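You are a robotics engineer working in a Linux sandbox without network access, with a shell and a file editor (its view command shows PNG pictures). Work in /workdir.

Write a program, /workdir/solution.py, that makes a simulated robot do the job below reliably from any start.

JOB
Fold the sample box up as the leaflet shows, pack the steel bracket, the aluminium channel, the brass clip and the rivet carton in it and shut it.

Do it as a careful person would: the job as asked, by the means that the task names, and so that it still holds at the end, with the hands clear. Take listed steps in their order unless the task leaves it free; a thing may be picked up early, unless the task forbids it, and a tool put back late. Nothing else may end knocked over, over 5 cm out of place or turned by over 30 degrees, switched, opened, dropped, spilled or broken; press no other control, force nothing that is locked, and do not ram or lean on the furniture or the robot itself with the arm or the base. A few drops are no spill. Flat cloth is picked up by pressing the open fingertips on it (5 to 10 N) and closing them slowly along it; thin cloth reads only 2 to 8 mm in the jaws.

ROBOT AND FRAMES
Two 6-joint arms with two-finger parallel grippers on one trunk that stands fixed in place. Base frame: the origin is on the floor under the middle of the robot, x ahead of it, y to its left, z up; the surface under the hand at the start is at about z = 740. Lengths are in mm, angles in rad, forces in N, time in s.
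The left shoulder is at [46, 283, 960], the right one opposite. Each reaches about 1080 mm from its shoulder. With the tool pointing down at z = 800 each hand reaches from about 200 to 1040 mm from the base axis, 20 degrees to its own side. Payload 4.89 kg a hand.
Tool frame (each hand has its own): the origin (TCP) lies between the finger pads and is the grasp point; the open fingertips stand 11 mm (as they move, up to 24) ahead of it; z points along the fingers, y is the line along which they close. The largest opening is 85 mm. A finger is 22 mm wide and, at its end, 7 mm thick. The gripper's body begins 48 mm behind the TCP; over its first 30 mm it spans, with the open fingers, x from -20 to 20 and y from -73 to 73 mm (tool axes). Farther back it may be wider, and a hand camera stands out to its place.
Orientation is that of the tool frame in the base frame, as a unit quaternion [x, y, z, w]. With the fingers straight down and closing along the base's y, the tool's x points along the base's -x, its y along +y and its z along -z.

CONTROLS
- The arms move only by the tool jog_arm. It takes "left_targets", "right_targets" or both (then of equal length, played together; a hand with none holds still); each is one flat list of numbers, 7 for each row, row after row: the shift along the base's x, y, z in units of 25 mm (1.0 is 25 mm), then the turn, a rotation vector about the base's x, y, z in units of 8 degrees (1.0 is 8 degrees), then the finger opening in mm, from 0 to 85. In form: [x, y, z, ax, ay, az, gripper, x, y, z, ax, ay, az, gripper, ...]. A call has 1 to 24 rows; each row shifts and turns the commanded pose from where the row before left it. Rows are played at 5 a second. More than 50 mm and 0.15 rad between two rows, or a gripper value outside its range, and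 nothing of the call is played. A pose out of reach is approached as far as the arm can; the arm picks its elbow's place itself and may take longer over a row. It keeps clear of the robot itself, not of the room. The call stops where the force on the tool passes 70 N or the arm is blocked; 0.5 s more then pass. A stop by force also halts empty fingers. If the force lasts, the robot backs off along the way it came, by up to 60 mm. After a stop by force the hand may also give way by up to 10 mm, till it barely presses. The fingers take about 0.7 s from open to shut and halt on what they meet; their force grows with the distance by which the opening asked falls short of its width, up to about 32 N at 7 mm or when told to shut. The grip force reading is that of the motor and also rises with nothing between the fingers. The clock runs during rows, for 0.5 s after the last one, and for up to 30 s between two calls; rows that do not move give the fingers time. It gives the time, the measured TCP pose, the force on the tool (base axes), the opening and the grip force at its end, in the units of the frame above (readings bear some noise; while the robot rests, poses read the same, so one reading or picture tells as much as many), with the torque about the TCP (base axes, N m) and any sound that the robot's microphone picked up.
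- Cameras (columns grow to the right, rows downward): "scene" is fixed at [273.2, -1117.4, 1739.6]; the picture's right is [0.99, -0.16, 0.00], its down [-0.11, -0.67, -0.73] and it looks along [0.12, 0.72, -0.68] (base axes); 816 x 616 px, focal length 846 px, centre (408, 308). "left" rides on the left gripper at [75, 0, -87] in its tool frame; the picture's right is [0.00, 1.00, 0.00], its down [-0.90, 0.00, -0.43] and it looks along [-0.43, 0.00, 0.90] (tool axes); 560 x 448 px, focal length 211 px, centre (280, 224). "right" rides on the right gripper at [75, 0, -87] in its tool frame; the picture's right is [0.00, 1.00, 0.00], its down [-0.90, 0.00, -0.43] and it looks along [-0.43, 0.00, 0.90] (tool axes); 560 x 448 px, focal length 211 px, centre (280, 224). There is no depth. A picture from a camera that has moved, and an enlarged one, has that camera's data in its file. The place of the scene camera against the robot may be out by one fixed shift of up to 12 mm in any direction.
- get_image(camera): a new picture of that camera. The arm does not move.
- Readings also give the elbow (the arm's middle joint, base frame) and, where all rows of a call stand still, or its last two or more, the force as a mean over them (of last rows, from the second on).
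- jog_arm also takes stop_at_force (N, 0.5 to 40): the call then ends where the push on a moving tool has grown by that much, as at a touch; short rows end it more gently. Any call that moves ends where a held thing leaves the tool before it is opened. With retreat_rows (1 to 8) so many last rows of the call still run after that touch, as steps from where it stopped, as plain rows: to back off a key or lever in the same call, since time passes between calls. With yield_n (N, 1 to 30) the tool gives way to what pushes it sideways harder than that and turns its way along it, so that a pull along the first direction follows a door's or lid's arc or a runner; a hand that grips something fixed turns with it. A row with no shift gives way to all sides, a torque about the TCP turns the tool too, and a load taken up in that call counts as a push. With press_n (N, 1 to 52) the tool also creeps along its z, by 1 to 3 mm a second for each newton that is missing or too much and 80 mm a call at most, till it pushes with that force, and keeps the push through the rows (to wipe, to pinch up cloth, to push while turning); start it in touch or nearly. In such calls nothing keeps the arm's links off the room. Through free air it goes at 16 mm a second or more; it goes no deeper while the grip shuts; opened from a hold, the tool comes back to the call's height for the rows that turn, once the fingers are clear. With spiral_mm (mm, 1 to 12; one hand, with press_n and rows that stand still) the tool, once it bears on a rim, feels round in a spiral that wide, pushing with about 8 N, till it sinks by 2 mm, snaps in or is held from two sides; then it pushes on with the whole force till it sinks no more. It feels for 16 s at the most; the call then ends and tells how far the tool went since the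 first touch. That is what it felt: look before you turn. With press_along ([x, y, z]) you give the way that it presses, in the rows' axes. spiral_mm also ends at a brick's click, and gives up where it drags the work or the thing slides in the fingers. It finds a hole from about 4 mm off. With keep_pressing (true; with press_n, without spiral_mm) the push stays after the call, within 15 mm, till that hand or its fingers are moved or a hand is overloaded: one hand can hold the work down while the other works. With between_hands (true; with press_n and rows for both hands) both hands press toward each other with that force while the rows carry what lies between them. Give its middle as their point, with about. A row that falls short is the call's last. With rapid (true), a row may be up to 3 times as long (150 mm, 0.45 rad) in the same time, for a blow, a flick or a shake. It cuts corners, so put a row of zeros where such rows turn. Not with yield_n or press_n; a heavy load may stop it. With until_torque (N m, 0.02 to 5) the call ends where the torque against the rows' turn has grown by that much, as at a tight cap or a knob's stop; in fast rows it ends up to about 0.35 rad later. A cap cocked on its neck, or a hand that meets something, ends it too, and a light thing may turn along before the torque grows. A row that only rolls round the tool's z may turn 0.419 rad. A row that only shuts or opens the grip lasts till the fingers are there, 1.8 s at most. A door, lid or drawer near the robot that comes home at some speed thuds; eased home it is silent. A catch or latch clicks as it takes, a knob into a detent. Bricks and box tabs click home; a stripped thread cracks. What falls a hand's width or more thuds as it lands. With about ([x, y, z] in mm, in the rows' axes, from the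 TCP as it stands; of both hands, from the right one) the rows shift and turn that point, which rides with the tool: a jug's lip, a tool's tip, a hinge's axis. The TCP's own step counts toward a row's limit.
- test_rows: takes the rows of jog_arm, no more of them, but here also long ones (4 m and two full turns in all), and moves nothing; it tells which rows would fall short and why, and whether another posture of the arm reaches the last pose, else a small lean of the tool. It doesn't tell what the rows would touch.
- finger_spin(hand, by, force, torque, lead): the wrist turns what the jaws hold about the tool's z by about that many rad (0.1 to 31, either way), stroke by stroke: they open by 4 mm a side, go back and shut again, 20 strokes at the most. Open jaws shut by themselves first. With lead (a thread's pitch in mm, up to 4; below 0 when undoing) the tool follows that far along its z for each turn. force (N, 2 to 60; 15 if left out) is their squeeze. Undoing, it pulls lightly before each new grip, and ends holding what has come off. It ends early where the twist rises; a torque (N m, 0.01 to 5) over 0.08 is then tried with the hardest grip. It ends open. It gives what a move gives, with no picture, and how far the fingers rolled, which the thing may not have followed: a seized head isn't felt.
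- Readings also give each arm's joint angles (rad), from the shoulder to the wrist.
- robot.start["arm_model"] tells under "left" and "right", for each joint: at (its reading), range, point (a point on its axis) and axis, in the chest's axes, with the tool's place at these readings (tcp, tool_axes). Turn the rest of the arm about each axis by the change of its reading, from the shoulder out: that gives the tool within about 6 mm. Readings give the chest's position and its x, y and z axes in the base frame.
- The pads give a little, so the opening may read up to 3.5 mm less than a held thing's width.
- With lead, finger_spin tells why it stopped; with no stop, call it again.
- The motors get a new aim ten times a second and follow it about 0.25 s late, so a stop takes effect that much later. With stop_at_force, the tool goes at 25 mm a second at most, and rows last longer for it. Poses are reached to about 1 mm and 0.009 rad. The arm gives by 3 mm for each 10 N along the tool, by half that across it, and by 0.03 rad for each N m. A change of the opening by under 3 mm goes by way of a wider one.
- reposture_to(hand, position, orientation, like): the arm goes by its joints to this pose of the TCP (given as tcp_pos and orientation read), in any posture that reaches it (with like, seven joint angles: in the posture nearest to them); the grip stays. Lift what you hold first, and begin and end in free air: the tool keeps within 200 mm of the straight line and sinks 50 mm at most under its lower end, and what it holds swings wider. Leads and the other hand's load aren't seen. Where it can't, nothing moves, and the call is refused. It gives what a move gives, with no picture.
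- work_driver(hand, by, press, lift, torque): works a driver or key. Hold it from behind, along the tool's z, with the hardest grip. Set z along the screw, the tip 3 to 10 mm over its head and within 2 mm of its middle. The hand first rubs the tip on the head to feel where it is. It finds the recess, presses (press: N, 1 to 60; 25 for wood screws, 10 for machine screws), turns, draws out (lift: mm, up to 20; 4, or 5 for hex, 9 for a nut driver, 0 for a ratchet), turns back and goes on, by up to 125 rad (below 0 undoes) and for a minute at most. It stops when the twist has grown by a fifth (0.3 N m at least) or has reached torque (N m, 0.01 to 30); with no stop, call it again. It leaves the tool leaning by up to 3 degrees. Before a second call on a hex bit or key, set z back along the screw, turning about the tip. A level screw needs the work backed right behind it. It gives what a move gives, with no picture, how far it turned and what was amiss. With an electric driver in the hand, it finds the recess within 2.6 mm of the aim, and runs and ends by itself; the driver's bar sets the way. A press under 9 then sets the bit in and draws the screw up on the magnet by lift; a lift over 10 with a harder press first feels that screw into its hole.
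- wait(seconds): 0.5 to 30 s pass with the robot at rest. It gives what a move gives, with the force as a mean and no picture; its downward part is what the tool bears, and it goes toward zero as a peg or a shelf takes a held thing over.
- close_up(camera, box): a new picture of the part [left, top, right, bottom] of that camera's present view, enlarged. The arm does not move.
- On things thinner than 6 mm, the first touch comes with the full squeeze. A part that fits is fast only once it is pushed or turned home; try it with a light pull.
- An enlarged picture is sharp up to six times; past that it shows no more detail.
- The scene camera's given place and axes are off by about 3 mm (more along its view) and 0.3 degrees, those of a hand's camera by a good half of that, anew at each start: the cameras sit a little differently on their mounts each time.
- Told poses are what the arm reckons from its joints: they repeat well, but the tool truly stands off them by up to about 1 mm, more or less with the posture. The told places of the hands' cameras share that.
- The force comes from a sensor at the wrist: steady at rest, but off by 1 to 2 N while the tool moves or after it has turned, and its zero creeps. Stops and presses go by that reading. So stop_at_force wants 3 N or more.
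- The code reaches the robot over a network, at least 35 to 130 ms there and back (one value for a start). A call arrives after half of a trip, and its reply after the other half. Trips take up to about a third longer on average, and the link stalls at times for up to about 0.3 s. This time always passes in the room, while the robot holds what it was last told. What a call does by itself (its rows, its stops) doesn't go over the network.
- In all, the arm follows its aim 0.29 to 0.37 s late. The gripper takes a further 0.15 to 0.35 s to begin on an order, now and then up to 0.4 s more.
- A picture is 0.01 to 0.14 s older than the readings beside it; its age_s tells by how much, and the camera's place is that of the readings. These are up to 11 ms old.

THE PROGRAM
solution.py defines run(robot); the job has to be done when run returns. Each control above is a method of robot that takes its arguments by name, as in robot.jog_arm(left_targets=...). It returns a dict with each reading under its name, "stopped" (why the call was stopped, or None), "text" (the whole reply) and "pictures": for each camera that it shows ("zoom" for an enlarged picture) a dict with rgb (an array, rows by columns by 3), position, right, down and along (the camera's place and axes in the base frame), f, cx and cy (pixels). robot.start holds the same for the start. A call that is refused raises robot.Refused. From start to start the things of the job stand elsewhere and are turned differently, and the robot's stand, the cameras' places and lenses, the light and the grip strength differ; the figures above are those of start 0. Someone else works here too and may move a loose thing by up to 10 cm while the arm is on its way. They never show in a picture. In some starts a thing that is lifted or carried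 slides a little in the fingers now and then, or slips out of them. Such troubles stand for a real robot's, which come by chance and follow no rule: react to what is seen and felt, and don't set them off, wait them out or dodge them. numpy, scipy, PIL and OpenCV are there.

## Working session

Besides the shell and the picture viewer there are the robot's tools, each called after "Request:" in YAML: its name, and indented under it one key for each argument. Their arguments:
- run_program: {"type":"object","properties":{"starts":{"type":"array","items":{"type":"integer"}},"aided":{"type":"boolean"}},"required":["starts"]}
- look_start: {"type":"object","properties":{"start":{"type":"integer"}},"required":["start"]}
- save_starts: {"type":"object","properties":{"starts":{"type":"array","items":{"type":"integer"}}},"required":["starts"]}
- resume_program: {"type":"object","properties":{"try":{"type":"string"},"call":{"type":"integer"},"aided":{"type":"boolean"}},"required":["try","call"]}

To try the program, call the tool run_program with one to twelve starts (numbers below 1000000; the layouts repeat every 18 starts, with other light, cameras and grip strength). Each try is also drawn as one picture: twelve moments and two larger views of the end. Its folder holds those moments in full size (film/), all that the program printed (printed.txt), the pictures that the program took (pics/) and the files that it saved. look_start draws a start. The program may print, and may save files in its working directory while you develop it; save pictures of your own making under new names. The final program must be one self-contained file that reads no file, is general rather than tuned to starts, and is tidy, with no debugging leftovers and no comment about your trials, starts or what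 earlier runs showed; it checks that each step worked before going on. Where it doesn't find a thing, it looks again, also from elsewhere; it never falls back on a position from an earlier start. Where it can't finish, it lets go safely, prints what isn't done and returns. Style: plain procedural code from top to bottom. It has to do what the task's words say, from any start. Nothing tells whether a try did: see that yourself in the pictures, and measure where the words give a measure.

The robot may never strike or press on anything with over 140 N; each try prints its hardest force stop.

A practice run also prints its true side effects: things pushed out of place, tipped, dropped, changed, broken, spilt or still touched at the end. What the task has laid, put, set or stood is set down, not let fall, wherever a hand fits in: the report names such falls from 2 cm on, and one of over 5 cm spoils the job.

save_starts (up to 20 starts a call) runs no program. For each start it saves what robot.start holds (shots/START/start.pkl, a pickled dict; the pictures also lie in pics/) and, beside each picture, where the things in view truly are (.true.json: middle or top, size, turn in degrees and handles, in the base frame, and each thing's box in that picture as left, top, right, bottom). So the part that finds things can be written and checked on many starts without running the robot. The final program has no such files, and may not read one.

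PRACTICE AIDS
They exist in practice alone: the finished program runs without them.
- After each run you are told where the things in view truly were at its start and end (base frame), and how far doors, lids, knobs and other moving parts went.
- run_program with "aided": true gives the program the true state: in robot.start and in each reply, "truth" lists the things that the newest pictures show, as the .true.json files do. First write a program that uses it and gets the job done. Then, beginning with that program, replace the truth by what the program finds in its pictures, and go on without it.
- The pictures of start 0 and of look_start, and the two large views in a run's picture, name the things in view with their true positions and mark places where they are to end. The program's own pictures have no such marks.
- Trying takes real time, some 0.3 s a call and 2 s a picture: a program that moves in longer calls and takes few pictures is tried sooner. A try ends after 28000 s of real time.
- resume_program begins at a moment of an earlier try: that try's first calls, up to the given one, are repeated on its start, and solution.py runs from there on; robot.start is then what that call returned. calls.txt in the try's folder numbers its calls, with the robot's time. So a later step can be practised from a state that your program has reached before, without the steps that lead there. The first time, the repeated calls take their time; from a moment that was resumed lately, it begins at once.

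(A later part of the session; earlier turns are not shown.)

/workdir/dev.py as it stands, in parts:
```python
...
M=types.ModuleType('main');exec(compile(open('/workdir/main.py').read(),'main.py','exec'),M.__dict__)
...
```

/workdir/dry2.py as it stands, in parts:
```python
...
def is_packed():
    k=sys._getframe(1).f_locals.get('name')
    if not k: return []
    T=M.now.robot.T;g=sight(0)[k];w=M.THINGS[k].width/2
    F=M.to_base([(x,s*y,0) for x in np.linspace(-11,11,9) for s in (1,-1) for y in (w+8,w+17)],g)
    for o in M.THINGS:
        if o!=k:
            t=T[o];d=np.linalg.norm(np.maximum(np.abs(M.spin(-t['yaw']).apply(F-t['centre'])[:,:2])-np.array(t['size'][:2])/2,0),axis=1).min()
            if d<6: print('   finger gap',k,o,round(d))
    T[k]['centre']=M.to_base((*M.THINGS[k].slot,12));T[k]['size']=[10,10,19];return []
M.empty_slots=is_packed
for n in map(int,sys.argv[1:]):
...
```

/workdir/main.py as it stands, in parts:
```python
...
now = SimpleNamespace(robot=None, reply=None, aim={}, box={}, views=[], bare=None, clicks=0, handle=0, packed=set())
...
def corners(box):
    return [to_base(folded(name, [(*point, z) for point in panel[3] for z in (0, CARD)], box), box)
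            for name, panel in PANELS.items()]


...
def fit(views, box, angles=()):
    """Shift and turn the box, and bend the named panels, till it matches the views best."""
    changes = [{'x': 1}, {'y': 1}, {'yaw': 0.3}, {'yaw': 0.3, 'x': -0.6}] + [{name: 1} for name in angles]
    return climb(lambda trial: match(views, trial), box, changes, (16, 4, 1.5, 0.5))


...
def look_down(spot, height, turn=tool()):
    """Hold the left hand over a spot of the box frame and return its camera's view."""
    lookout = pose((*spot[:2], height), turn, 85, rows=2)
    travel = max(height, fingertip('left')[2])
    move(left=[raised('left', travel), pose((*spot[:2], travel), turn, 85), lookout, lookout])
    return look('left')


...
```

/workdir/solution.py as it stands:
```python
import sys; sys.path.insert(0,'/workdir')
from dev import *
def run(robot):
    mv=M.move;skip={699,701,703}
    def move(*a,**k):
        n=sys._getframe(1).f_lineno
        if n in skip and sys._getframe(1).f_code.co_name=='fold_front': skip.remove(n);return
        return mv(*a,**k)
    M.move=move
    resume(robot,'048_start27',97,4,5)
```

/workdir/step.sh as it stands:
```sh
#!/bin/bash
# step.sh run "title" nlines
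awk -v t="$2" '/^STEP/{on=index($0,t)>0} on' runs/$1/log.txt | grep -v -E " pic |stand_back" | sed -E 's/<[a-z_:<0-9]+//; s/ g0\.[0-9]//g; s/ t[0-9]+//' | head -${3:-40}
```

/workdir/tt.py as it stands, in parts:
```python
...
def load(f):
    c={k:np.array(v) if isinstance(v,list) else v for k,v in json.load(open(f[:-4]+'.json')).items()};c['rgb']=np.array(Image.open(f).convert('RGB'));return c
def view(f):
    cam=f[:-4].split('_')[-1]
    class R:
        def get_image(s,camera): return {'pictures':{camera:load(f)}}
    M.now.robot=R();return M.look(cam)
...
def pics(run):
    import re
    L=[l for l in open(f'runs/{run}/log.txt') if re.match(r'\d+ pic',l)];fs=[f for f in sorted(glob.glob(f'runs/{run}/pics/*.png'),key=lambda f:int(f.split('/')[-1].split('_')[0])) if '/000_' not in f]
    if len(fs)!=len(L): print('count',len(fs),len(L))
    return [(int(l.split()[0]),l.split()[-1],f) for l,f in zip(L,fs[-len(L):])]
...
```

Request:
resume_program:
  try: "048_start27"
  call: 97
  aided: true

```text
start 27: the program ran to its end; ended at 261 s after 42 calls; force stops 0; side effects: none; picture: runs/054_start27/film.png
truly, at the start (base frame, mm): sample box middle [430.0, -210.0, 741.0], turned -147.0 degrees; steel bracket middle [578.0, 30.0, 749.0], turned -106.0 degrees; sample box inside top [431.0, -212.0, 743.0], turned -147.0 degrees; aluminium channel middle [353.0, 173.0, 749.0], turned -65.0 degrees; brass clip middle [506.0, 150.0, 749.0], turned 36.0 degrees; rivet carton middle [411.0, 84.0, 749.0], turned 171.0 degrees; sample box back wall middle [490.0, -303.0, 741.0], turned to -0.0 degrees (shut 90.0, open 0.0); sample box left back ear middle [579.0, -245.0, 741.0], turned to 0.0 degrees (shut 90.0, open 0.0); sample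 box left side middle [519.0, -153.0, 741.0], turned to 0.0 degrees (shut 90.0, open 0.0); sample box right back ear middle [402.0, -360.0, 741.0], turned to 0.0 degrees (shut 90.0, open 0.0); sample box lid middle [548.0, -391.0, 741.0], turned to 0.0 degrees (shut 90.0, open 0.0); sample box left lid wing middle [630.0, -342.0, 741.0], turned to 0.0 degrees (shut 90.0, open 0.0); sample box right side middle [341.0, -268.0, 741.0], turned to 0.0 degrees (shut 90.0, open 0.0); sample box left front ear middle [457.0, -58.0, 741.0], turned to -0.0 degrees (shut 90.0, open 0.0); sample box front wall middle [370.0, -117.0, 741.0], turned to -0.0 degrees (shut 90.0, open 0.0); sample box right lid wing middle [470.0, -446.0, 741.0], turned to 0.0 degrees (shut 90.0, open 0.0)
truly, at the end (base frame, mm): sample box middle [463.0, -196.0, 741.0], turned -174.0 degrees; steel bracket middle [578.0, 30.0, 749.0], turned -106.0 degrees; sample box inside top [463.0, -198.0, 743.0], turned -174.0 degrees; aluminium channel middle [353.0, 173.0, 749.0], turned -65.0 degrees; brass clip middle [506.0, 150.0, 749.0], turned 36.0 degrees; rivet carton middle [411.0, 84.0, 749.0], turned 171.0 degrees; sample box wall top middle [454.0, -113.0, 789.0], turned to 93.4 degrees (shut 90.0, open 0.0); sample box front wall middle [454.0, -110.0, 766.0], turned to 89.4 degrees (shut 90.0, open 0.0); sample box inner wall middle [454.0, -117.0, 765.0], turned to 85.8 degrees (shut 90.0, open 0.0); sample box right front ear middle [402.0, -119.0, 765.0], turned to 89.6 degrees (shut 90.0, open 0.0); sample box lid middle [486.0, -411.0, 742.0], turned to -0.2 degrees (shut 90.0, open 0.0); sample box left lid wing middle [582.0, -404.0, 742.0], turned to 0.1 degrees (shut 90.0, open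 0.0); sample box lid flap middle [497.0, -509.0, 752.0], turned to 31.1 degrees (shut 90.0, open 0.0); sample box left side middle [544.0, -187.0, 766.0], turned to 90.5 degrees (shut 90.0, open 0.0); sample box left back ear middle [571.0, -290.0, 766.0], turned to -37.4 degrees (shut 90.0, open 0.0); sample box back wall middle [475.0, -306.0, 742.0], turned to 0.2 degrees (shut 90.0, open 0.0)
truly, parts that move: sample box back wall turns from 90 (shut) to 0 (open) degrees: -0 at the start, -0 to 1.6 on the way, 0.2 at the end; sample box left back ear turns from 90 (shut) to 0 (open) degrees: 0 at the start, -37.5 to 0 on the way, -37.4 at the end; sample box left side turns from 90 (shut) to 0 (open) degrees: 0 at the start, 0 to 90.6 on the way, 90.5 at the end; sample box right back ear turns from 90 (shut) to 0 (open) degrees: 0 at the start, -40.1 to 0 on the way, -40 at the end; sample box lid turns from 90 (shut) to 0 (open) degrees: 0 at the start, -0.3 to 0 on the way, -0.2 at the end; sample box left lid wing turns from 90 (shut) to 0 (open) degrees: 0 at the start, 0 to 0.1 on the way, 0.1 at the end; sample box right side turns from 90 (shut) to 0 (open) degrees: 0 at the start, 0 to 90.6 on the way, 90.6 at the end; sample box left front ear turns from 90 (shut) to 0 (open) degrees: -0 at the start, -0 to 96.8 on the way, 89.6 at the end
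Could not fold and lock the front wall yet.
The box is folded, packed and shut.
```

```bash
cd /workdir && grep -E "SURVEY|SAY|heard|  T" runs/054*/log.txt | cut -c1-200
```

```text
   T  far front ear=93; near front ear=94; flap=31; far side=84; far back ear=-38;
SURVEY 3 box(462,-197,5.7) err(1.0,1.4,-0.3) tilt0 
   T  near side=90; near back ear=-40;
   T  inner wall=30; wall top=53; far front ear=90; front wall=51; near front ear=90; far side=91;
SURVEY 30 box(463,-195,6.0) err(0.9,1.4,0.0) tilt0 far front ear:95/90 near front ear:95/90 inner wall:42/30 wall top:46/53
SAY Could not fold and lock the front wall yet.
   ! heard: click, click
   T  wall top=93; front wall=89; inner wall=86;
SURVEY 42 box(464,-195,6.0) err(0.7,1.4,0.0) tilt0 far front ear:95/90 near front ear:95/90 inner wall:90/86 front wall:94/89
SAY The box is folded, packed and shut.
```

```bash
cd /workdir && printf "import sys; sys.path.insert(0,'/workdir')\nfrom dev import *\n" > solution.py; sed -i "/'raise_back' in t/d" dev.py; python3 - <<'E'
s=open('dry2.py').read()
s=s.replace("    if not k: return []\n","    if not k: return []\n    M.now.packed.add(k)\n").replace("M.empty_slots=is_packed","M.look_inside=is_packed\nM.flap_is_tucked=lambda:M.look_down((40,50),130)")
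open('dry2.py','w').write(s)
E
python3 dry2.py 1 7 | grep -v move
```

```text
1 edge 169 223
The box is folded, packed and shut.
    {'leaf fold_side': 4, 'arms fold_ear': 6, 'self fold_ear': 8, 'leaf fold_wing': 10}
7 edge 286 176
The box is folded, packed and shut.
    {}
```

Request:
run_program:
  starts: [39,40,43,46,50,51,52,53]
  aided: true

```text
start 39: the program ran to its end; ended at 628 s after 318 calls; force stops 0; side effects: none; picture: runs/055_start39/film.png
truly, at the start (base frame, mm): sample box middle [493.0, -188.0, 741.0], turned 157.0 degrees; steel bracket middle [405.0, 54.0, 749.0], turned -130.0 degrees; sample box inside top [492.0, -189.0, 743.0], turned 157.0 degrees; aluminium channel middle [357.0, 146.0, 749.0], turned 73.0 degrees; brass clip middle [326.0, 68.0, 749.0], turned -175.0 degrees; rivet carton middle [597.0, 30.0, 749.0], turned 66.0 degrees; sample box left side middle [590.0, -230.0, 741.0], turned to 0.0 degrees (shut 90.0, open 0.0); sample box left back ear middle [546.0, -331.0, 741.0], turned to 0.0 degrees (shut 90.0, open 0.0); sample box left front ear middle [634.0, -127.0, 741.0], turned to -0.0 degrees (shut 90.0, open 0.0); sample box back wall middle [449.0, -289.0, 741.0], turned to -0.0 degrees (shut 90.0, open 0.0); sample box front wall middle [537.0, -86.0, 741.0], turned to -0.0 degrees (shut 90.0, open 0.0); box leaflet middle [815.0, -306.0, 873.0], turned -92.0 degrees; sample box wall top middle [548.0, -61.0, 741.0], turned to -0.0 degrees (shut 90.0, open 0.0); sample box inner wall middle [559.0, -36.0, 741.0], turned to 0.0 degrees (shut 90.0, open 0.0); sample box right side middle [396.0, -146.0, 741.0], turned to 0.0 degrees (shut 90.0, open 0.0); sample box left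 lid wing middle [493.0, -427.0, 741.0], turned to 0.0 degrees (shut 90.0, open 0.0)
truly, at the end (base frame, mm): sample box inside top [502.0, -185.0, 743.0], turned -179.0 degrees; sample box wall top middle [500.0, -100.0, 789.0], turned to 91.9 degrees (shut 90.0, open 0.0); sample box lid flap middle [501.0, -108.0, 770.0], turned to 87.1 degrees (shut 90.0, open 0.0); sample box front wall middle [500.0, -97.0, 766.0], turned to 89.4 degrees (shut 90.0, open 0.0); sample box inner wall middle [500.0, -104.0, 766.0], turned to 87.2 degrees (shut 90.0, open 0.0); sample box lid middle [502.0, -191.0, 790.0], turned to 92.5 degrees (shut 90.0, open 0.0); sample box left side middle [583.0, -182.0, 766.0], turned to 90.5 degrees (shut 90.0, open 0.0); sample box back wall middle [503.0, -271.0, 766.0], turned to 87.4 degrees (shut 90.0, open 0.0); sample box right lid wing middle [426.0, -188.0, 771.0], turned to 93.6 degrees (shut 90.0, open 0.0); sample box right side middle [421.0, -185.0, 766.0], turned to 91.6 degrees (shut 90.0, open 0.0); sample box right back ear middle [449.0, -268.0, 765.0], turned to 89.6 degrees (shut 90.0, open 0.0); box leaflet middle [815.0, -306.0, 873.0], turned -92.0 degrees
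truly, parts that move: sample box left side turns from 90 (shut) to 0 (open) degrees: 0 at the start, 0 to 157.7 on the way, 90.5 at the end; sample box left back ear turns from 90 (shut) to 0 (open) degrees: 0 at the start, -68.5 to 170.7 on the way, 89.4 at the end; sample box left front ear turns from 90 (shut) to 0 (open) degrees: -0 at the start, -68.5 to 165.9 on the way, 89.6 at the end; sample box back wall turns from 90 (shut) to 0 (open) degrees: -0 at the start, -0.1 to 90.7 on the way, 87.4 at the end; sample box front wall turns from 90 (shut) to 0 (open) degrees: -0 at the start, -0 to 90.6 on the way, 89.4 at the end; sample box wall top turns from 90 (shut) to 0 (open) degrees: -0 at the start, -0 to 97.8 on the way, 91.9 at the end; sample box inner wall turns from 90 (shut) to 0 (open) degrees: 0 at the start, 0 to 110.7 on the way, 87.2 at the end; sample box right side turns from 90 (shut) to 0 (open) degrees: 0 at the start, -0.1 to 158.5 on the way, 91.6 at the end
Setback while trying to pack the brass clip: the brass clip is not in the fingers
The box is folded, packed and shut.

start 40: the program ran to its end; ended at 601 s after 315 calls; force stops 0; side effects: none; picture: runs/055_start40/film.png
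truly, at the start (base frame, mm): sample box middle [586.0, -156.0, 741.0], turned -168.0 degrees; steel bracket middle [486.0, 97.0, 749.0], turned 105.0 degrees; sample box inside top [586.0, -158.0, 743.0], turned -168.0 degrees; aluminium channel middle [681.0, 129.0, 749.0], turned 128.0 degrees; brass clip middle [433.0, 11.0, 749.0], turned -133.0 degrees; rivet carton middle [563.0, 173.0, 749.0], turned -105.0 degrees; sample box lid middle [630.0, -368.0, 741.0], turned to 0.0 degrees (shut 90.0, open 0.0); sample box back wall middle [609.0, -265.0, 741.0], turned to -0.0 degrees (shut 90.0, open 0.0); sample box right lid wing middle [538.0, -390.0, 741.0], turned to 0.0 degrees (shut 90.0, open 0.0); sample box right back ear middle [505.0, -286.0, 741.0], turned to 0.0 degrees (shut 90.0, open 0.0); sample box left lid wing middle [725.0, -351.0, 741.0], turned to 0.0 degrees (shut 90.0, open 0.0); sample box left back ear middle [712.0, -242.0, 741.0], turned to 0.0 degrees (shut 90.0, open 0.0); sample box lid flap middle [651.0, -467.0, 741.0], turned to 0.0 degrees (shut 90.0, open 0.0); sample box inner wall middle [552.0, 6.0, 741.0], turned to 0.0 degrees (shut 90.0, open 0.0); sample box right side middle [483.0, -178.0, 741.0], turned to 0.0 degrees (shut 90.0, open 0.0); sample box left front ear middle [666.0, -24.0, 741.0], turned to -0.0 degrees (shut 90.0, open 0.0)
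truly, at the end (base frame, mm): sample box inside top [591.0, -155.0, 743.0], turned 179.0 degrees; sample box wall top middle [592.0, -69.0, 789.0], turned to 91.8 degrees (shut 90.0, open 0.0); sample box lid flap middle [592.0, -78.0, 770.0], turned to 87.1 degrees (shut 90.0, open 0.0); sample box front wall middle [592.0, -66.0, 766.0], turned to 89.4 degrees (shut 90.0, open 0.0); sample box inner wall middle [592.0, -73.0, 766.0], turned to 87.4 degrees (shut 90.0, open 0.0); sample box lid middle [591.0, -160.0, 790.0], turned to 92.5 degrees (shut 90.0, open 0.0); sample box left side middle [672.0, -154.0, 766.0], turned to 90.7 degrees (shut 90.0, open 0.0); sample box back wall middle [590.0, -241.0, 766.0], turned to 87.4 degrees (shut 90.0, open 0.0); sample box right lid wing middle [516.0, -156.0, 771.0], turned to 94.7 degrees (shut 90.0, open 0.0); sample box right side middle [510.0, -152.0, 766.0], turned to 91.2 degrees (shut 90.0, open 0.0); sample box right back ear middle [536.0, -235.0, 765.0], turned to 90.2 degrees (shut 90.0, open 0.0); box leaflet middle [910.0, -185.0, 873.0], turned -97.0 degrees
truly, parts that move: sample box lid turns from 90 (shut) to 0 (open) degrees: 0 at the start, -0.2 to 92.5 on the way, 92.5 at the end; sample box back wall turns from 90 (shut) to 0 (open) degrees: -0 at the start, -0.3 to 90.7 on the way, 87.4 at the end; sample box right lid wing turns from 90 (shut) to 0 (open) degrees: 0 at the start, 0 to 169.6 on the way, 94.7 at the end; sample box right back ear turns from 90 (shut) to 0 (open) degrees: 0 at the start, -72.3 to 171.6 on the way, 90.2 at the end; sample box left lid wing turns from 90 (shut) to 0 (open) degrees: 0 at the start, 0 to 167.3 on the way, 93.5 at the end; sample box left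 back ear turns from 90 (shut) to 0 (open) degrees: 0 at the start, -67.3 to 172 on the way, 90.1 at the end; sample box lid flap turns from 90 (shut) to 0 (open) degrees: 0 at the start, 0 to 110.2 on the way, 87.1 at the end; sample box inner wall turns from 90 (shut) to 0 (open) degrees: 0 at the start, 0 to 110.7 on the way, 87.4 at the end
Setback while trying to shut the box: the box has been moved
The box is folded, packed and shut.

start 43: the program ran to its end; ended at 664 s after 328 calls; force stops 0; side effects: none; picture: runs/055_start43/film.png
truly, at the start (base frame, mm): sample box middle [507.0, -268.0, 741.0], turned -155.0 degrees; steel bracket middle [419.0, -60.0, 749.0], turned -90.0 degrees; sample box inside top [508.0, -269.0, 743.0], turned -155.0 degrees; aluminium channel middle [640.0, -43.0, 749.0], turned 158.0 degrees; brass clip middle [317.0, -126.0, 749.0], turned -174.0 degrees; rivet carton middle [502.0, 52.0, 749.0], turned 95.0 degrees; sample box lid middle [598.0, -464.0, 741.0], turned to 0.0 degrees (shut 90.0, open 0.0); sample box right lid wing middle [513.0, -507.0, 741.0], turned to 0.0 degrees (shut 90.0, open 0.0); sample box back wall middle [554.0, -368.0, 741.0], turned to -0.0 degrees (shut 90.0, open 0.0); sample box lid flap middle [641.0, -556.0, 741.0], turned to 0.0 degrees (shut 90.0, open 0.0); sample box right back ear middle [458.0, -412.0, 741.0], turned to 0.0 degrees (shut 90.0, open 0.0); sample box left lid wing middle [686.0, -427.0, 741.0], turned to 0.0 degrees (shut 90.0, open 0.0); sample box left back ear middle [649.0, -323.0, 741.0], turned to 0.0 degrees (shut 90.0, open 0.0); sample box right side middle [411.0, -312.0, 741.0], turned to 0.0 degrees (shut 90.0, open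 0.0); box leaflet middle [826.0, -298.0, 873.0], turned -79.0 degrees; sample box left side middle [603.0, -223.0, 741.0], turned to 0.0 degrees (shut 90.0, open 0.0)
truly, at the end (base frame, mm): sample box middle [482.0, -237.0, 741.0], turned -178.0 degrees; sample box inside top [482.0, -239.0, 743.0], turned -178.0 degrees; sample box wall top middle [478.0, -154.0, 789.0], turned to 90.8 degrees (shut 90.0, open 0.0); sample box lid flap middle [479.0, -162.0, 769.0], turned to 86.8 degrees (shut 90.0, open 0.0); sample box front wall middle [478.0, -150.0, 766.0], turned to 89.4 degrees (shut 90.0, open 0.0); sample box inner wall middle [478.0, -157.0, 766.0], turned to 88.3 degrees (shut 90.0, open 0.0); sample box lid middle [482.0, -244.0, 789.0], turned to 92.8 degrees (shut 90.0, open 0.0); sample box left side middle [563.0, -234.0, 766.0], turned to 90.2 degrees (shut 90.0, open 0.0); sample box back wall middle [485.0, -325.0, 766.0], turned to 87.4 degrees (shut 90.0, open 0.0); sample box right lid wing middle [407.0, -244.0, 771.0], turned to 94.6 degrees (shut 90.0, open 0.0); sample box right side middle [401.0, -240.0, 766.0], turned to 91.6 degrees (shut 90.0, open 0.0); box leaflet middle [826.0, -298.0, 873.0], turned -79.0 degrees
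truly, parts that move: sample box lid turns from 90 (shut) to 0 (open) degrees: 0 at the start, -0.4 to 92.8 on the way, 92.8 at the end; sample box right lid wing turns from 90 (shut) to 0 (open) degrees: 0 at the start, -0.1 to 169.1 on the way, 94.6 at the end; sample box back wall turns from 90 (shut) to 0 (open) degrees: -0 at the start, -0.2 to 90.7 on the way, 87.4 at the end; sample box lid flap turns from 90 (shut) to 0 (open) degrees: 0 at the start, 0 to 106.6 on the way, 86.8 at the end; sample box right back ear turns from 90 (shut) to 0 (open) degrees: 0 at the start, -71.5 to 172 on the way, 89.5 at the end; sample box left lid wing turns from 90 (shut) to 0 (open) degrees: 0 at the start, 0 to 168.1 on the way, 94 at the end; sample box left back ear turns from 90 (shut) to 0 (open) degrees: 0 at the start, -68.3 to 171.5 on the way, 89.4 at the end; sample box right side turns from 90 (shut) to 0 (open) degrees: 0 at the start, 0 to 158.6 on the way, 91.6 at the end
Setback while trying to pack the rivet carton: the rivet carton is not in the fingers
The box is folded, packed and shut.

start 46: the program ran to its end; ended at 572 s after 295 calls; force stops 0; side effects: none; picture: runs/055_start46/film.png
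truly, at the start (base frame, mm): sample box middle [458.0, -70.0, 741.0], turned 179.0 degrees; steel bracket middle [309.0, 122.0, 749.0], turned 63.0 degrees; sample box inside top [458.0, -72.0, 743.0], turned 179.0 degrees; aluminium channel middle [380.0, 311.0, 749.0], turned -77.0 degrees; brass clip middle [407.0, 166.0, 749.0], turned 112.0 degrees; rivet carton middle [293.0, 238.0, 749.0], turned -120.0 degrees; box leaflet middle [763.0, -105.0, 873.0], turned -83.0 degrees; sample box left side middle [564.0, -73.0, 741.0], turned to 0.0 degrees (shut 90.0, open 0.0); sample box left back ear middle [561.0, -183.0, 741.0], turned to 0.0 degrees (shut 90.0, open 0.0); sample box left front ear middle [566.0, 40.0, 741.0], turned to -0.0 degrees (shut 90.0, open 0.0); sample box back wall middle [455.0, -181.0, 741.0], turned to -0.0 degrees (shut 90.0, open 0.0); sample box front wall middle [461.0, 40.0, 741.0], turned to -0.0 degrees (shut 90.0, open 0.0); sample box wall top middle [461.0, 68.0, 741.0], turned to -0.0 degrees (shut 90.0, open 0.0); sample box inner wall middle [462.0, 95.0, 741.0], turned to 0.0 degrees (shut 90.0, open 0.0); sample box right side middle [352.0, -68.0, 741.0], turned to 0.0 degrees (shut 90.0, open 0.0); sample box left lid wing middle [548.0, -292.0, 741.0], turned to 0.0 degrees (shut 90.0, open 0.0)
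truly, at the end (base frame, mm): sample box inside top [465.0, -68.0, 743.0], turned 179.0 degrees; sample box wall top middle [466.0, 17.0, 789.0], turned to 93.5 degrees (shut 90.0, open 0.0); sample box lid flap middle [466.0, 9.0, 770.0], turned to 86.9 degrees (shut 90.0, open 0.0); sample box front wall middle [466.0, 20.0, 766.0], turned to 89.4 degrees (shut 90.0, open 0.0); sample box inner wall middle [466.0, 13.0, 765.0], turned to 85.6 degrees (shut 90.0, open 0.0); sample box lid middle [464.0, -74.0, 789.0], turned to 92.7 degrees (shut 90.0, open 0.0); sample box left lid wing middle [540.0, -72.0, 771.0], turned to 93.5 degrees (shut 90.0, open 0.0); sample box left side middle [546.0, -68.0, 766.0], turned to 90.8 degrees (shut 90.0, open 0.0); sample box back wall middle [463.0, -154.0, 766.0], turned to 87.4 degrees (shut 90.0, open 0.0); sample box right lid wing middle [389.0, -70.0, 771.0], turned to 94.5 degrees (shut 90.0, open 0.0); sample box right side middle [384.0, -65.0, 766.0], turned to 91.6 degrees (shut 90.0, open 0.0); box leaflet middle [763.0, -105.0, 873.0], turned -83.0 degrees
truly, parts that move: sample box left side turns from 90 (shut) to 0 (open) degrees: 0 at the start, 0 to 157.3 on the way, 90.8 at the end; sample box left back ear turns from 90 (shut) to 0 (open) degrees: 0 at the start, -67 to 170.1 on the way, 89.5 at the end; sample box left front ear turns from 90 (shut) to 0 (open) degrees: -0 at the start, -67.1 to 166.8 on the way, 89.6 at the end; sample box back wall turns from 90 (shut) to 0 (open) degrees: -0 at the start, -0.2 to 90.7 on the way, 87.4 at the end; sample box front wall turns from 90 (shut) to 0 (open) degrees: -0 at the start, -0 to 90.6 on the way, 89.4 at the end; sample box wall top turns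 from 90 (shut) to 0 (open) degrees: -0 at the start, -0 to 98 on the way, 93.5 at the end; sample box inner wall turns from 90 (shut) to 0 (open) degrees: 0 at the start, 0 to 109.4 on the way, 85.6 at the end; sample box right side turns from 90 (shut) to 0 (open) degrees: 0 at the start, -0.1 to 158 on the way, 91.6 at the end
The box is folded, packed and shut.

start 50: the program ran to its end; ended at 610 s after 308 calls; force stops 0; side effects: none; picture: runs/055_start50/film.png
truly, at the start (base frame, mm): sample box middle [424.0, -264.0, 741.0], turned 161.0 degrees; steel bracket middle [479.0, 37.0, 749.0], turned 64.0 degrees; sample box inside top [423.0, -266.0, 743.0], turned 161.0 degrees; aluminium channel middle [386.0, 26.0, 749.0], turned 170.0 degrees; brass clip middle [389.0, 112.0, 749.0], turned 23.0 degrees; rivet carton middle [460.0, 148.0, 749.0], turned 87.0 degrees; sample box left side middle [523.0, -299.0, 741.0], turned to 0.0 degrees (shut 90.0, open 0.0); sample box left back ear middle [487.0, -403.0, 741.0], turned to 0.0 degrees (shut 90.0, open 0.0); sample box left front ear middle [560.0, -192.0, 741.0], turned to -0.0 degrees (shut 90.0, open 0.0); box leaflet middle [810.0, -247.0, 873.0], turned -89.0 degrees; sample box back wall middle [387.0, -369.0, 741.0], turned to -0.0 degrees (shut 90.0, open 0.0); sample box front wall middle [460.0, -159.0, 741.0], turned to -0.0 degrees (shut 90.0, open 0.0); sample box wall top middle [469.0, -134.0, 741.0], turned to -0.0 degrees (shut 90.0, open 0.0); sample box left lid wing middle [442.0, -503.0, 741.0], turned to 0.0 degrees (shut 90.0, open 0.0); sample box inner wall middle [477.0, -108.0, 741.0], turned to 0.0 degrees (shut 90.0, open 0.0); sample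 box right side middle [324.0, -230.0, 741.0], turned to 0.0 degrees (shut 90.0, open 0.0)
truly, at the end (base frame, mm): sample box inside top [482.0, -229.0, 743.0], turned -178.0 degrees; sample box wall top middle [479.0, -144.0, 789.0], turned to 91.9 degrees (shut 90.0, open 0.0); sample box lid flap middle [480.0, -153.0, 769.0], turned to 86.8 degrees (shut 90.0, open 0.0); sample box front wall middle [479.0, -141.0, 766.0], turned to 89.4 degrees (shut 90.0, open 0.0); sample box inner wall middle [480.0, -148.0, 766.0], turned to 87.3 degrees (shut 90.0, open 0.0); sample box lid middle [482.0, -235.0, 789.0], turned to 92.8 degrees (shut 90.0, open 0.0); sample box left lid wing middle [557.0, -230.0, 771.0], turned to 94.6 degrees (shut 90.0, open 0.0); sample box left side middle [563.0, -225.0, 766.0], turned to 91.4 degrees (shut 90.0, open 0.0); sample box back wall middle [484.0, -315.0, 766.0], turned to 87.4 degrees (shut 90.0, open 0.0); sample box right lid wing middle [407.0, -234.0, 771.0], turned to 95.4 degrees (shut 90.0, open 0.0); sample box right side middle [401.0, -230.0, 766.0], turned to 91.6 degrees (shut 90.0, open 0.0); box leaflet middle [810.0, -247.0, 873.0], turned -89.0 degrees
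truly, parts that move: sample box left side turns from 90 (shut) to 0 (open) degrees: 0 at the start, 0 to 157.6 on the way, 91.4 at the end; sample box left back ear turns from 90 (shut) to 0 (open) degrees: 0 at the start, -68.2 to 171.9 on the way, 90.1 at the end; sample box left front ear turns from 90 (shut) to 0 (open) degrees: -0 at the start, -68.2 to 171.2 on the way, 89.6 at the end; sample box back wall turns from 90 (shut) to 0 (open) degrees: -0 at the start, -0.1 to 90.8 on the way, 87.4 at the end; sample box front wall turns from 90 (shut) to 0 (open) degrees: -0 at the start, -0 to 90.6 on the way, 89.4 at the end; sample box wall top turns from 90 (shut) to 0 (open) degrees: -0 at the start, -0 to 98 on the way, 91.9 at the end; sample box left lid wing turns from 90 (shut) to 0 (open) degrees: 0 at the start, 0 to 169.3 on the way, 94.6 at the end; sample box inner wall turns from 90 (shut) to 0 (open) degrees: 0 at the start, 0 to 109.8 on the way, 87.3 at the end
The box is folded, packed and shut.

start 51: the program ran to its end; ended at 633 s after 320 calls; force stops 0; side effects: none; picture: runs/055_start51/film.png
truly, at the start (base frame, mm): sample box middle [503.0, -185.0, 741.0], turned -164.0 degrees; steel bracket middle [425.0, 100.0, 749.0], turned 90.0 degrees; sample box inside top [503.0, -187.0, 743.0], turned -164.0 degrees; aluminium channel middle [413.0, 22.0, 749.0], turned -140.0 degrees; brass clip middle [574.0, 23.0, 749.0], turned 57.0 degrees; rivet carton middle [550.0, 116.0, 749.0], turned -169.0 degrees; sample box back wall middle [533.0, -292.0, 741.0], turned to -0.0 degrees (shut 90.0, open 0.0); sample box left side middle [605.0, -157.0, 741.0], turned to 0.0 degrees (shut 90.0, open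 0.0); sample box right side middle [401.0, -214.0, 741.0], turned to 0.0 degrees (shut 90.0, open 0.0); sample box left back ear middle [634.0, -263.0, 741.0], turned to 0.0 degrees (shut 90.0, open 0.0); sample box right back ear middle [431.0, -320.0, 741.0], turned to 0.0 degrees (shut 90.0, open 0.0); sample box front wall middle [473.0, -78.0, 741.0], turned to -0.0 degrees (shut 90.0, open 0.0); sample box wall top middle [466.0, -52.0, 741.0], turned to -0.0 degrees (shut 90.0, open 0.0); sample box lid middle [561.0, -393.0, 741.0], turned to 0.0 degrees (shut 90.0, open 0.0); sample box left front ear middle [574.0, -48.0, 741.0], turned to -0.0 degrees (shut 90.0, open 0.0); sample box right front ear middle [371.0, -105.0, 741.0], turned to -0.0 degrees (shut 90.0, open 0.0)
truly, at the end (base frame, mm): sample box inside top [549.0, -197.0, 743.0], turned -177.0 degrees; sample box wall top middle [545.0, -112.0, 789.0], turned to 91.5 degrees (shut 90.0, open 0.0); sample box lid flap middle [546.0, -120.0, 770.0], turned to 87.0 degrees (shut 90.0, open 0.0); sample box front wall middle [545.0, -109.0, 766.0], turned to 89.4 degrees (shut 90.0, open 0.0); sample box inner wall middle [545.0, -116.0, 766.0], turned to 87.7 degrees (shut 90.0, open 0.0); sample box lid middle [549.0, -202.0, 790.0], turned to 92.5 degrees (shut 90.0, open 0.0); sample box left lid wing middle [625.0, -196.0, 771.0], turned to 93.5 degrees (shut 90.0, open 0.0); sample box left side middle [630.0, -192.0, 766.0], turned to 90.2 degrees (shut 90.0, open 0.0); sample box back wall middle [553.0, -283.0, 766.0], turned to 87.4 degrees (shut 90.0, open 0.0); sample box right lid wing middle [474.0, -203.0, 771.0], turned to 94.5 degrees (shut 90.0, open 0.0); sample box right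 side middle [468.0, -199.0, 766.0], turned to 91.6 degrees (shut 90.0, open 0.0); box leaflet middle [884.0, -150.0, 873.0], turned -103.0 degrees
truly, parts that move: sample box back wall turns from 90 (shut) to 0 (open) degrees: -0 at the start, -0.2 to 90.7 on the way, 87.4 at the end; sample box left side turns from 90 (shut) to 0 (open) degrees: 0 at the start, 0 to 157.3 on the way, 90.2 at the end; sample box right side turns from 90 (shut) to 0 (open) degrees: 0 at the start, -0.1 to 158.1 on the way, 91.6 at the end; sample box left back ear turns from 90 (shut) to 0 (open) degrees: 0 at the start, -67 to 171.7 on the way, 89.4 at the end; sample box right back ear turns from 90 (shut) to 0 (open) degrees: 0 at the start, -69.8 to 170.9 on the way, 89.5 at the end; sample box front wall turns from 90 (shut) to 0 (open) degrees: -0 at the start, -0 to 90.6 on the way, 89.4 at the end; sample box wall top turns from 90 (shut) to 0 (open) degrees: -0 at the start, -0 to 97.9 on the way, 91.5 at the end; sample box lid turns from 90 (shut) to 0 (open) degrees: 0 at the start, -0.3 to 92.5 on the way, 92.5 at the end
The box is folded, packed and shut.

start 52: the program ran to its end; ended at 609 s after 308 calls; force stops 0; side effects: none; picture: runs/055_start52/film.png
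truly, at the start (base frame, mm): sample box middle [422.0, -242.0, 741.0], turned 175.0 degrees; steel bracket middle [622.0, 4.0, 749.0], turned 86.0 degrees; sample box inside top [421.0, -243.0, 743.0], turned 175.0 degrees; aluminium channel middle [326.0, -14.0, 749.0], turned 44.0 degrees; brass clip middle [439.0, 41.0, 749.0], turned 139.0 degrees; rivet carton middle [498.0, 108.0, 749.0], turned 171.0 degrees; sample box left back ear middle [517.0, -361.0, 741.0], turned to 0.0 degrees (shut 90.0, open 0.0); sample box left lid wing middle [497.0, -469.0, 741.0], turned to 0.0 degrees (shut 90.0, open 0.0); sample box left side middle [527.0, -251.0, 741.0], turned to 0.0 degrees (shut 90.0, open 0.0); sample box back wall middle [412.0, -352.0, 741.0], turned to -0.0 degrees (shut 90.0, open 0.0); box leaflet middle [807.0, -206.0, 873.0], turned -90.0 degrees; sample box lid middle [402.0, -457.0, 741.0], turned to 0.0 degrees (shut 90.0, open 0.0); sample box lid flap middle [393.0, -558.0, 741.0], turned to 0.0 degrees (shut 90.0, open 0.0); sample box left front ear middle [537.0, -139.0, 741.0], turned to -0.0 degrees (shut 90.0, open 0.0); sample box right lid wing middle [307.0, -452.0, 741.0], turned to 0.0 degrees (shut 90.0, open 0.0); sample box right back ear middle [307.0, -342.0, 741.0], turned to 0.0 degrees (shut 90.0, open 0.0)
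truly, at the end (base frame, mm): sample box inside top [481.0, -221.0, 743.0], turned -176.0 degrees; sample box wall top middle [476.0, -136.0, 789.0], turned to 93.4 degrees (shut 90.0, open 0.0); sample box lid flap middle [477.0, -144.0, 770.0], turned to 87.0 degrees (shut 90.0, open 0.0); sample box front wall middle [476.0, -133.0, 766.0], turned to 89.4 degrees (shut 90.0, open 0.0); sample box inner wall middle [476.0, -140.0, 765.0], turned to 85.8 degrees (shut 90.0, open 0.0); sample box lid middle [482.0, -226.0, 789.0], turned to 92.6 degrees (shut 90.0, open 0.0); sample box left lid wing middle [557.0, -219.0, 771.0], turned to 93.3 degrees (shut 90.0, open 0.0); sample box left side middle [562.0, -214.0, 766.0], turned to 90.7 degrees (shut 90.0, open 0.0); sample box back wall middle [487.0, -307.0, 766.0], turned to 87.4 degrees (shut 90.0, open 0.0); sample box right lid wing middle [406.0, -228.0, 771.0], turned to 94.4 degrees (shut 90.0, open 0.0); sample box right side middle [400.0, -224.0, 766.0], turned to 91.6 degrees (shut 90.0, open 0.0); box leaflet middle [807.0, -206.0, 873.0], turned -90.0 degrees
truly, parts that move: sample box left back ear turns from 90 (shut) to 0 (open) degrees: 0 at the start, -68.4 to 169.4 on the way, 89.7 at the end; sample box left lid wing turns from 90 (shut) to 0 (open) degrees: 0 at the start, 0 to 167 on the way, 93.3 at the end; sample box left side turns from 90 (shut) to 0 (open) degrees: 0 at the start, 0 to 157.6 on the way, 90.7 at the end; sample box back wall turns from 90 (shut) to 0 (open) degrees: -0 at the start, -0.2 to 90.7 on the way, 87.4 at the end; sample box lid turns from 90 (shut) to 0 (open) degrees: 0 at the start, -0.3 to 92.6 on the way, 92.6 at the end; sample box lid flap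 turns from 90 (shut) to 0 (open) degrees: 0 at the start, 0 to 104.4 on the way, 87 at the end; sample box left front ear turns from 90 (shut) to 0 (open) degrees: -0 at the start, -68.4 to 166.5 on the way, 89.6 at the end; sample box right lid wing turns from 90 (shut) to 0 (open) degrees: 0 at the start, 0 to 169 on the way, 94.4 at the end
The box is folded, packed and shut.

start 53: the program ran to its end; ended at 574 s after 273 calls; force stops 0; side effects: none; picture: runs/055_start53/film.png
truly, at the start (base frame, mm): sample box middle [482.0, -190.0, 741.0], turned -179.0 degrees; steel bracket middle [505.0, 73.0, 749.0], turned -89.0 degrees; sample box inside top [482.0, -192.0, 743.0], turned -179.0 degrees; aluminium channel middle [327.0, 33.0, 749.0], turned 9.0 degrees; brass clip middle [500.0, 164.0, 749.0], turned -98.0 degrees; rivet carton middle [412.0, 135.0, 749.0], turned 113.0 degrees; sample box left side middle [588.0, -189.0, 741.0], turned to 0.0 degrees (shut 90.0, open 0.0); sample box left back ear middle [589.0, -299.0, 741.0], turned to 0.0 degrees (shut 90.0, open 0.0); box leaflet middle [837.0, -92.0, 873.0], turned -89.0 degrees; sample box back wall middle [483.0, -301.0, 741.0], turned to -0.0 degrees (shut 90.0, open 0.0); sample box left front ear middle [586.0, -76.0, 741.0], turned to -0.0 degrees (shut 90.0, open 0.0); sample box left lid wing middle [580.0, -408.0, 741.0], turned to 0.0 degrees (shut 90.0, open 0.0); sample box front wall middle [480.0, -80.0, 741.0], turned to -0.0 degrees (shut 90.0, open 0.0); sample box lid middle [485.0, -407.0, 741.0], turned to 0.0 degrees (shut 90.0, open 0.0); sample box wall top middle [480.0, -52.0, 741.0], turned to -0.0 degrees (shut 90.0, open 0.0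); sample box inner wall middle [480.0, -25.0, 741.0], turned to 0.0 degrees (shut 90.0, open 0.0)
truly, at the end (base frame, mm): sample box middle [426.0, -333.0, 741.0], turned 176.0 degrees; steel bracket middle [505.0, 73.0, 749.0], turned -89.0 degrees; sample box inside top [426.0, -334.0, 743.0], turned 176.0 degrees; aluminium channel middle [327.0, 33.0, 749.0], turned 9.0 degrees; brass clip middle [500.0, 164.0, 749.0], turned -98.0 degrees; rivet carton middle [412.0, 135.0, 749.0], turned 113.0 degrees; sample box left front ear middle [485.0, -254.0, 768.0], turned to 93.0 degrees (shut 90.0, open 0.0); sample box right front ear middle [378.0, -248.0, 767.0], turned to 93.1 degrees (shut 90.0, open 0.0); sample box wall top middle [434.0, -195.0, 747.0], turned to -1.0 degrees (shut 90.0, open 0.0); sample box inner wall middle [436.0, -168.0, 750.0], turned to -0.7 degrees (shut 90.0, open 0.0); sample box front wall middle [433.0, -222.0, 744.0], turned to 6.6 degrees (shut 90.0, open 0.0); sample box lid middle [412.0, -548.0, 742.0], turned to -0.1 degrees (shut 90.0, open 0.0); sample box left lid wing middle [507.0, -558.0, 742.0], turned to 0.2 degrees (shut 90.0, open 0.0); sample box lid flap middle [406.0, -646.0, 752.0], turned to 31.3 degrees (shut 90.0, open 0.0); sample box left side middle [509.0, -338.0, 766.0], turned to 85.9 degrees (shut 90.0, open 0.0); sample box left back ear middle [519.0, -443.0, 764.0], turned to -37.4 degrees (shut 90.0, open 0.0)
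truly, parts that move: sample box left side turns from 90 (shut) to 0 (open) degrees: 0 at the start, 0 to 157.8 on the way, 85.9 at the end; sample box left back ear turns from 90 (shut) to 0 (open) degrees: 0 at the start, -68.9 to 0 on the way, -37.4 at the end; sample box back wall turns from 90 (shut) to 0 (open) degrees: -0 at the start, -0.1 to 0.2 on the way, 0.1 at the end; sample box left front ear turns from 90 (shut) to 0 (open) degrees: -0 at the start, -68.9 to 166.9 on the way, 93 at the end; sample box left lid wing turns from 90 (shut) to 0 (open) degrees: 0 at the start, 0 to 0.2 on the way, 0.2 at the end; sample box front wall turns from 90 (shut) to 0 (open) degrees: -0 at the start, -0 to 28.4 on the way, 6.6 at the end; sample box lid turns from 90 (shut) to 0 (open) degrees: 0 at the start, -0.2 to 0.1 on the way, -0.1 at the end; sample box wall top turns from 90 (shut) to 0 (open) degrees: -0 at the start, -1.3 to 9.1 on the way, -1 at the end
Could not fold and lock the front wall yet.
Could not fold and lock the front wall yet.
Could not fold and lock the front wall yet.
Could not fold and lock the front wall yet.
Could not fold and lock the front wall yet.
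Stopped: could not fold and lock the front wall. Not done: fold and lock the front wall, fold in the far back ear, fold in the near back ear, fold up the back wall, fold in the far wing, fold in the near wing, fold in the flap, pack the steel bracket, pack the aluminium channel, pack the brass clip, pack the rivet carton, check the contents, shut the box
```

```bash
cd /workdir; ./step.sh 055_start53 "front wall" 400 | grep -E "pry|SURVEY|PLAN|roll_front" | cut -c1-120 | head -42; echo; ./step.sh 055_start52 "front wall" 400 | grep -E "pry" | cut -c1-120;  ./step.sh 055_start40 "shut" 5 | cut -c1-200;  grep -B60 "STEP.*steel" runs/055_start40/log.txt | grep SURVEY | tail -1 | cut -c1-200
```

```text
76 pry:569 l(-1.7,203.1,0.0) e(-1.7,-0.9,4.0) F(-0.3,0.0,0.6)
77 pry:572 l(-0.6,200.9,1.6) e(-0.7,-0.1,0.6) F(-0.2,0.0,-0.4) r(0.9,-39.9,3.9) e(0.9,-0.1,7.7) F(-2.5,2.8,27.0)
78 pry:579 l(-0.5,195.0,1.4) e(-0.6,2.8,0.2) F(-0.5,7.8,-1.0)
79 pry:594 l(-1.0,195.1,0.0) e(-1.1,-0.2,1.5) F(-0.3,0.0,1.0)
80 pry:595 l(-0.9,194.9,0.1) e(-0.9,2.8,-0.1) F(-0.8,8.6,0.9)
81 pry:596 l(-0.7,193.4,14.6) e(-0.7,2.2,-0.7) F(-0.0,5.3,-1.5)
82 pry:598 l(-0.9,196.4,5.0) e(-0.9,0.0,0.2) F(-1.5,0.0,-0.4)
83 pry:594 l(-0.7,195.2,0.1) e(-0.6,-0.0,1.6) F(0.0,1.2,2.6)
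84 pry:595 l(-1.0,194.6,0.3) e(-1.0,2.4,0.1) F(-0.3,8.1,-0.1)
85 pry:596 l(-1.4,174.7,59.9) e(-1.4,0.4,0.5) F(-0.3,2.7,-0.6)
86 roll_front:688 l(-0.7,114.1,97.0) e(-0.7,0.2,1.1) F(-1.5,0.4,-0.7)
87 roll_front:689 l(-1.3,60.3,55.0) e(-1.3,0.0,1.0) F(-0.8,-0.3,1.0)
88 roll_front:690 l(-0.6,66.1,57.0) e(-0.6,-0.0,1.0) F(-0.7,-0.6,-1.1) r(0.5,-39.8,19.2) e(0.5,0.2,-0.8) F(1.7,0.7,0.7)
89 roll_front:691 r(0.5,-0.1,3.8) e(0.5,-0.3,9.6) F(-4.3,2.7,34.4)
90 roll_front:692 l(-0.7,72.3,45.2) e(-0.7,0.2,1.9) F(-1.3,-1.2,-1.4) g35.8
SURVEY 99 box(486,-188,1.1) err(0.4,4.0,0.1) tilt0 far front ear:80/94 front wall:20/7
100 roll_front:678 l(-0.6,136.3,122.3) e(-0.5,0.1,0.9) F(-0.3,-2.9,-1.9) g35.8 r(0.7,-0.1,110.0) e(0.7,0.0,0.0) F(2.5,1.
101 roll_front:679 l(-0.4,136.5,34.5) e(-0.3,0.3,1.0) F(-1.9,-2.9,-1.4) g35.8 r(0.5,-0.2,4.0) e(0.4,-0.4,9.8) F(-3.7,3.5
102 roll_front:680 l(-0.3,71.3,38.2) e(-0.3,0.3,-0.1) F(-0.9,-1.0,-2.0) g35.8
SURVEY 111 box(487,-188,0.9) err(0.9,4.0,-0.1) tilt0 far front ear:80/94 front wall:23/7
PLAN (468.9,-268.0,12.0)
117 pry:569 r(-0.4,-354.1,0.0) e(-0.4,-0.2,4.0) F(0.6,0.1,0.2)
118 pry:572 l(-0.4,-189.6,3.5) e(-0.3,0.6,13.3) F(-7.7,3.5,24.1) r(0.2,-353.1,2.2) e(0.1,-1.9,1.2) F(-0.3,-6.3,0.3)
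119 pry:579 r(1.5,-350.1,2.2) e(1.4,-7.4,1.9) F(0.8,-22.8,-0.6)
120 pry:594 r(0.4,-350.6,-0.1) e(0.4,-0.1,1.4) F(0.7,-1.3,2.2)
121 pry:595 r(0.8,-349.8,0.7) e(0.8,-7.1,1.4) F(-0.4,-22.8,-0.9)
122 pry:596 r(1.0,-340.8,25.8) e(0.9,-4.1,2.5) F(-1.5,-12.3,3.7)
SURVEY 128 box(490,-185,0.8) err(0.9,4.5,-0.2) tilt0 far front ear:80/94 front wall:23/7
SURVEY 140 box(467,-263,12.0) err(-0.1,4.5,0.0) tilt0 far front ear:80/94 front wall:23/7
PLAN (532.9,-273.5,-6.0)
SURVEY 152 box(531,-270,-5.4) err(2.1,4.0,-0.4) tilt0 far front ear:80/94 front wall:23/7
PLAN (471.1,-290.0,12.0)
SURVEY 164 box(472,-286,11.7) err(0.6,4.0,-0.3) tilt0 far front ear:80/94 front wall:23/7
165 roll_front:678 l(-0.2,135.9,122.2) e(-0.2,-0.3,0.8) F(-2.1,-3.0,-1.6) g36.5 r(2.2,-2.1,110.5) e(2.1,-2.0,0.5) F(3.2,
166 roll_front:679 l(-1.5,136.3,33.9) e(-1.6,0.1,0.5) F(-1.6,-2.3,-1.7) g36.5 r(2.0,-1.8,3.8) e(2.0,-1.9,9.7) F(-1.4,3.8
167 roll_front:680 l(-0.7,70.2,38.2) e(-0.8,-0.7,-0.1) F(-0.9,-1.2,-0.9) g36.5
SURVEY 176 box(472,-286,11.6) err(0.4,4.5,-0.4) tilt0 far front ear:80/94 front wall:22/7
PLAN (526.4,-296.5,-9.0)
SURVEY 188 box(528,-293,-8.8) err(1.6,4.0,0.2) tilt0 far front ear:80/94 front wall:22/7
PLAN (467.6,-303.0,9.0)
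SURVEY 200 box(468,-300,8.7) err(0.2,3.5,-0.3) tilt0 far front ear:80/94 front wall:22/7
PLAN (540.2,-310.5,-6.0)

106 pry:569 l(1.5,202.8,-0.3) e(1.5,-1.2,3.7) F(0.3,-0.1,0.5)
107 pry:572 l(-1.1,201.6,1.1) e(-1.1,0.6,0.4) F(0.1,0.1,-0.3) r(0.6,-40.3,3.8) e(0.5,-0.4,7.7) F(-0.8,-0.2,25.6)
108 pry:579 l(-0.5,197.5,0.9) e(-0.5,5.0,-0.1) F(-0.7,14.0,2.4)
109 pry:594 l(-0.6,198.4,-0.2) e(-0.6,0.6,1.6) F(-0.2,1.6,3.0)
110 pry:595 l(-0.8,197.5,0.1) e(-0.7,5.2,0.1) F(-0.4,13.5,2.8)
111 pry:596 l(-0.9,195.9,14.4) e(-0.8,4.5,-0.7) F(0.0,11.0,0.4)
112 pry:598 l(-1.0,198.7,5.2) e(-0.9,-0.3,0.7) F(-0.0,-0.1,-0.3)
113 pry:594 l(-0.5,198.2,-0.4) e(-0.6,0.4,1.4) F(0.1,1.2,3.9)
114 pry:595 l(-0.8,197.1,-0.1) e(-0.8,4.7,-0.1) F(-0.2,13.7,2.7)
115 pry:596 l(-1.2,176.1,59.6) e(-1.2,1.2,0.4) F(0.3,2.3,-1.5)
STEP 282 shut the box
283 lower_lid:907 r(0.0,-370.2,220.2) e(-0.0,-0.3,0.1) F(0.7,1.7,0.8)
SAY Setback while trying to shut the box: the box has been moved
SURVEY 288 box(592,-156,-0.3) err(1.8,-2.9,0.7) tilt0 far front ear:110/90 far back ear:100/96 near front ear:100/90 flap:68/57 lid:-6/2
289 lower_lid:907 r(0.0,-370.0,220.2) e(-0.0,0.0,0.2) F(0.5,1.1,0.3)
SURVEY 224 box(592,-158,-0.4) err(1.6,-2.9,0.6) tilt0 far front ear:110/90 far back ear:100/96 near front ear:100/90 flap:68/57 lid:-6/2
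```

```bash
cd /workdir && python3 - <<'E'
import glob,re,numpy as np
for f in sorted(glob.glob('runs/04[1-8]*/log.txt')+glob.glob('runs/055*/log.txt')):
    L=[[float(x) for g in re.search(r' l\(([^)]*)\) e\(([^)]*)\) F\(([^)]*)\)',l).groups() for x in g.split(',')] for l in open(f) if re.search(r'pry:\d+<(fold|roll)_front',l) and ' l(' in l and 'pin' not in l][:12]
    k=[i for i,x in enumerate(L) if x[2]>50]
    if k: k=k[0];print(f[5:16],'push',L[k-1][7],'defl',L[k-1][4],'F8',L[k-4][7],'F35',L[k][7],'r',round(np.hypot(101.4-(L[k-1][1]-L[k][1]),L[k][2]-1.5),1),end=' | ')
E
```

```text
047_start18 push 10.3 defl 4.2 F8 10.6 F35 1.6 r 99.6 | 047_start20 push 10.0 defl 3.8 F8 9.0 F35 2.4 r 99.8 | 047_start30 push 10.8 defl 4.9 F8 11.5 F35 2.1 r 98.7 | 048_start19 push 9.7 defl 3.3 F8 10.5 F35 1.9 r 99.4 | 048_start23 push 6.7 defl 2.5 F8 6.0 F35 2.4 r 100.2 | 048_start24 push 11.2 defl 4.1 F8 10.4 F35 2.0 r 98.7 | 048_start26 push 14.9 defl 4.4 F8 12.2 F35 2.1 r 98.3 | 048_start27 push 9.9 defl 3.5 F8 8.5 F35 1.5 r 99.5 | 048_start29 push 9.4 defl 2.6 F8 7.8 F35 1.4 r 99.7 | 048_start30 push 14.3 defl 5.2 F8 14.1 F35 3.5 r 98.4 | 048_start31 push 10.4 defl 4.3 F8 8.1 F35 2.4 r 99.8 | 055_start39 push 10.0 defl 3.3 F8 9.9 F35 3.4 r 99.5 | 055_start40 push 11.0 defl 4.0 F8 10.5 F35 1.7 r 98.9 | 055_start43 push 9.9 defl 4.1 F8 9.3 F35 1.6 r 98.9 | 055_start46 push 10.1 defl 3.6 F8 9.3 F35 2.0 r 99.5 | 055_start50 push 10.0 defl 3.5 F8 11.0 F35 1.4 r 99.4 | 055_start51 push 14.0 defl 4.6 F8 12.9 F35 3.0 r 98.6 | 055_start52 push 13.7 defl 4.7 F8 11.0 F35 2.3 r 99.2 | 055_start53 push 8.1 defl 2.4 F8 5.3 F35 2.7 r 100.3 | 
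```

```bash
cd /workdir && cat > t_conf.py <<'E'
import main as M,json,sys,numpy as np,glob,time
from tt import *
import collections
R=collections.defaultdict(list)
for d in sorted(glob.glob('runs/055_start4*')+glob.glob('runs/048_start2[36]')):
    run=d[5:];S=json.load(open(d+'/snap.json'));P=[p for p in pics(run) if 'confirm_box' in p[1]]
    for a,b in zip(P[::2],P[1::2]):
        s=[s for s in S if s['n']<a[0]][-1];V=[view(a[2]),view(b[2])];o=[]
        for dx,dy in((0,0),(20,0),(0,-20)):
            B={**s['box'],'x':s['box']['x']+dx,'y':s['box']['y']+dy};t=time.time();F=M.fit(V,B);o.append(np.abs(np.vstack(M.corners(F))-np.vstack(M.corners(B))).max())
        R[a[1].split('<')[-1].split(':')[0]].append(o+[time.time()-t])
for k,v in R.items():
    v=np.array(v).round(1);print(k,len(v),'normal',np.sort(v[:,0])[-4:],'shifted min',v[:,1:3].min(0),v[:,3].max())
E
python3 t_conf.py
```

```text
fold_side 10 normal [1.5 2.  2.4 4.7] shifted min [19.2 18. ] 0.3
fold_ear 20 normal [3.1 3.6 4.9 5.4] shifted min [18.5 16.8] 0.4
fold_front 5 normal [1.8 2.7 3.  4.5] shifted min [19.8 18.9] 0.4
raise_back 9 normal [2.6 2.7 3.  3.1] shifted min [19.2 18.4] 0.3
make_room 6 normal [1.2 1.6 1.8 2. ] shifted min [19.6 19.4] 0.3
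fold_wing 10 normal [2.2 2.3 3.  4.4] shifted min [19.8 18.7] 0.3
fold_flap 5 normal [1.7 2.5 2.6 3.1] shifted min [19.6 18.5] 0.3
shut 8 normal [1.9 2.7 3.2 3.2] shifted min [19.2 19.7] 0.3
```

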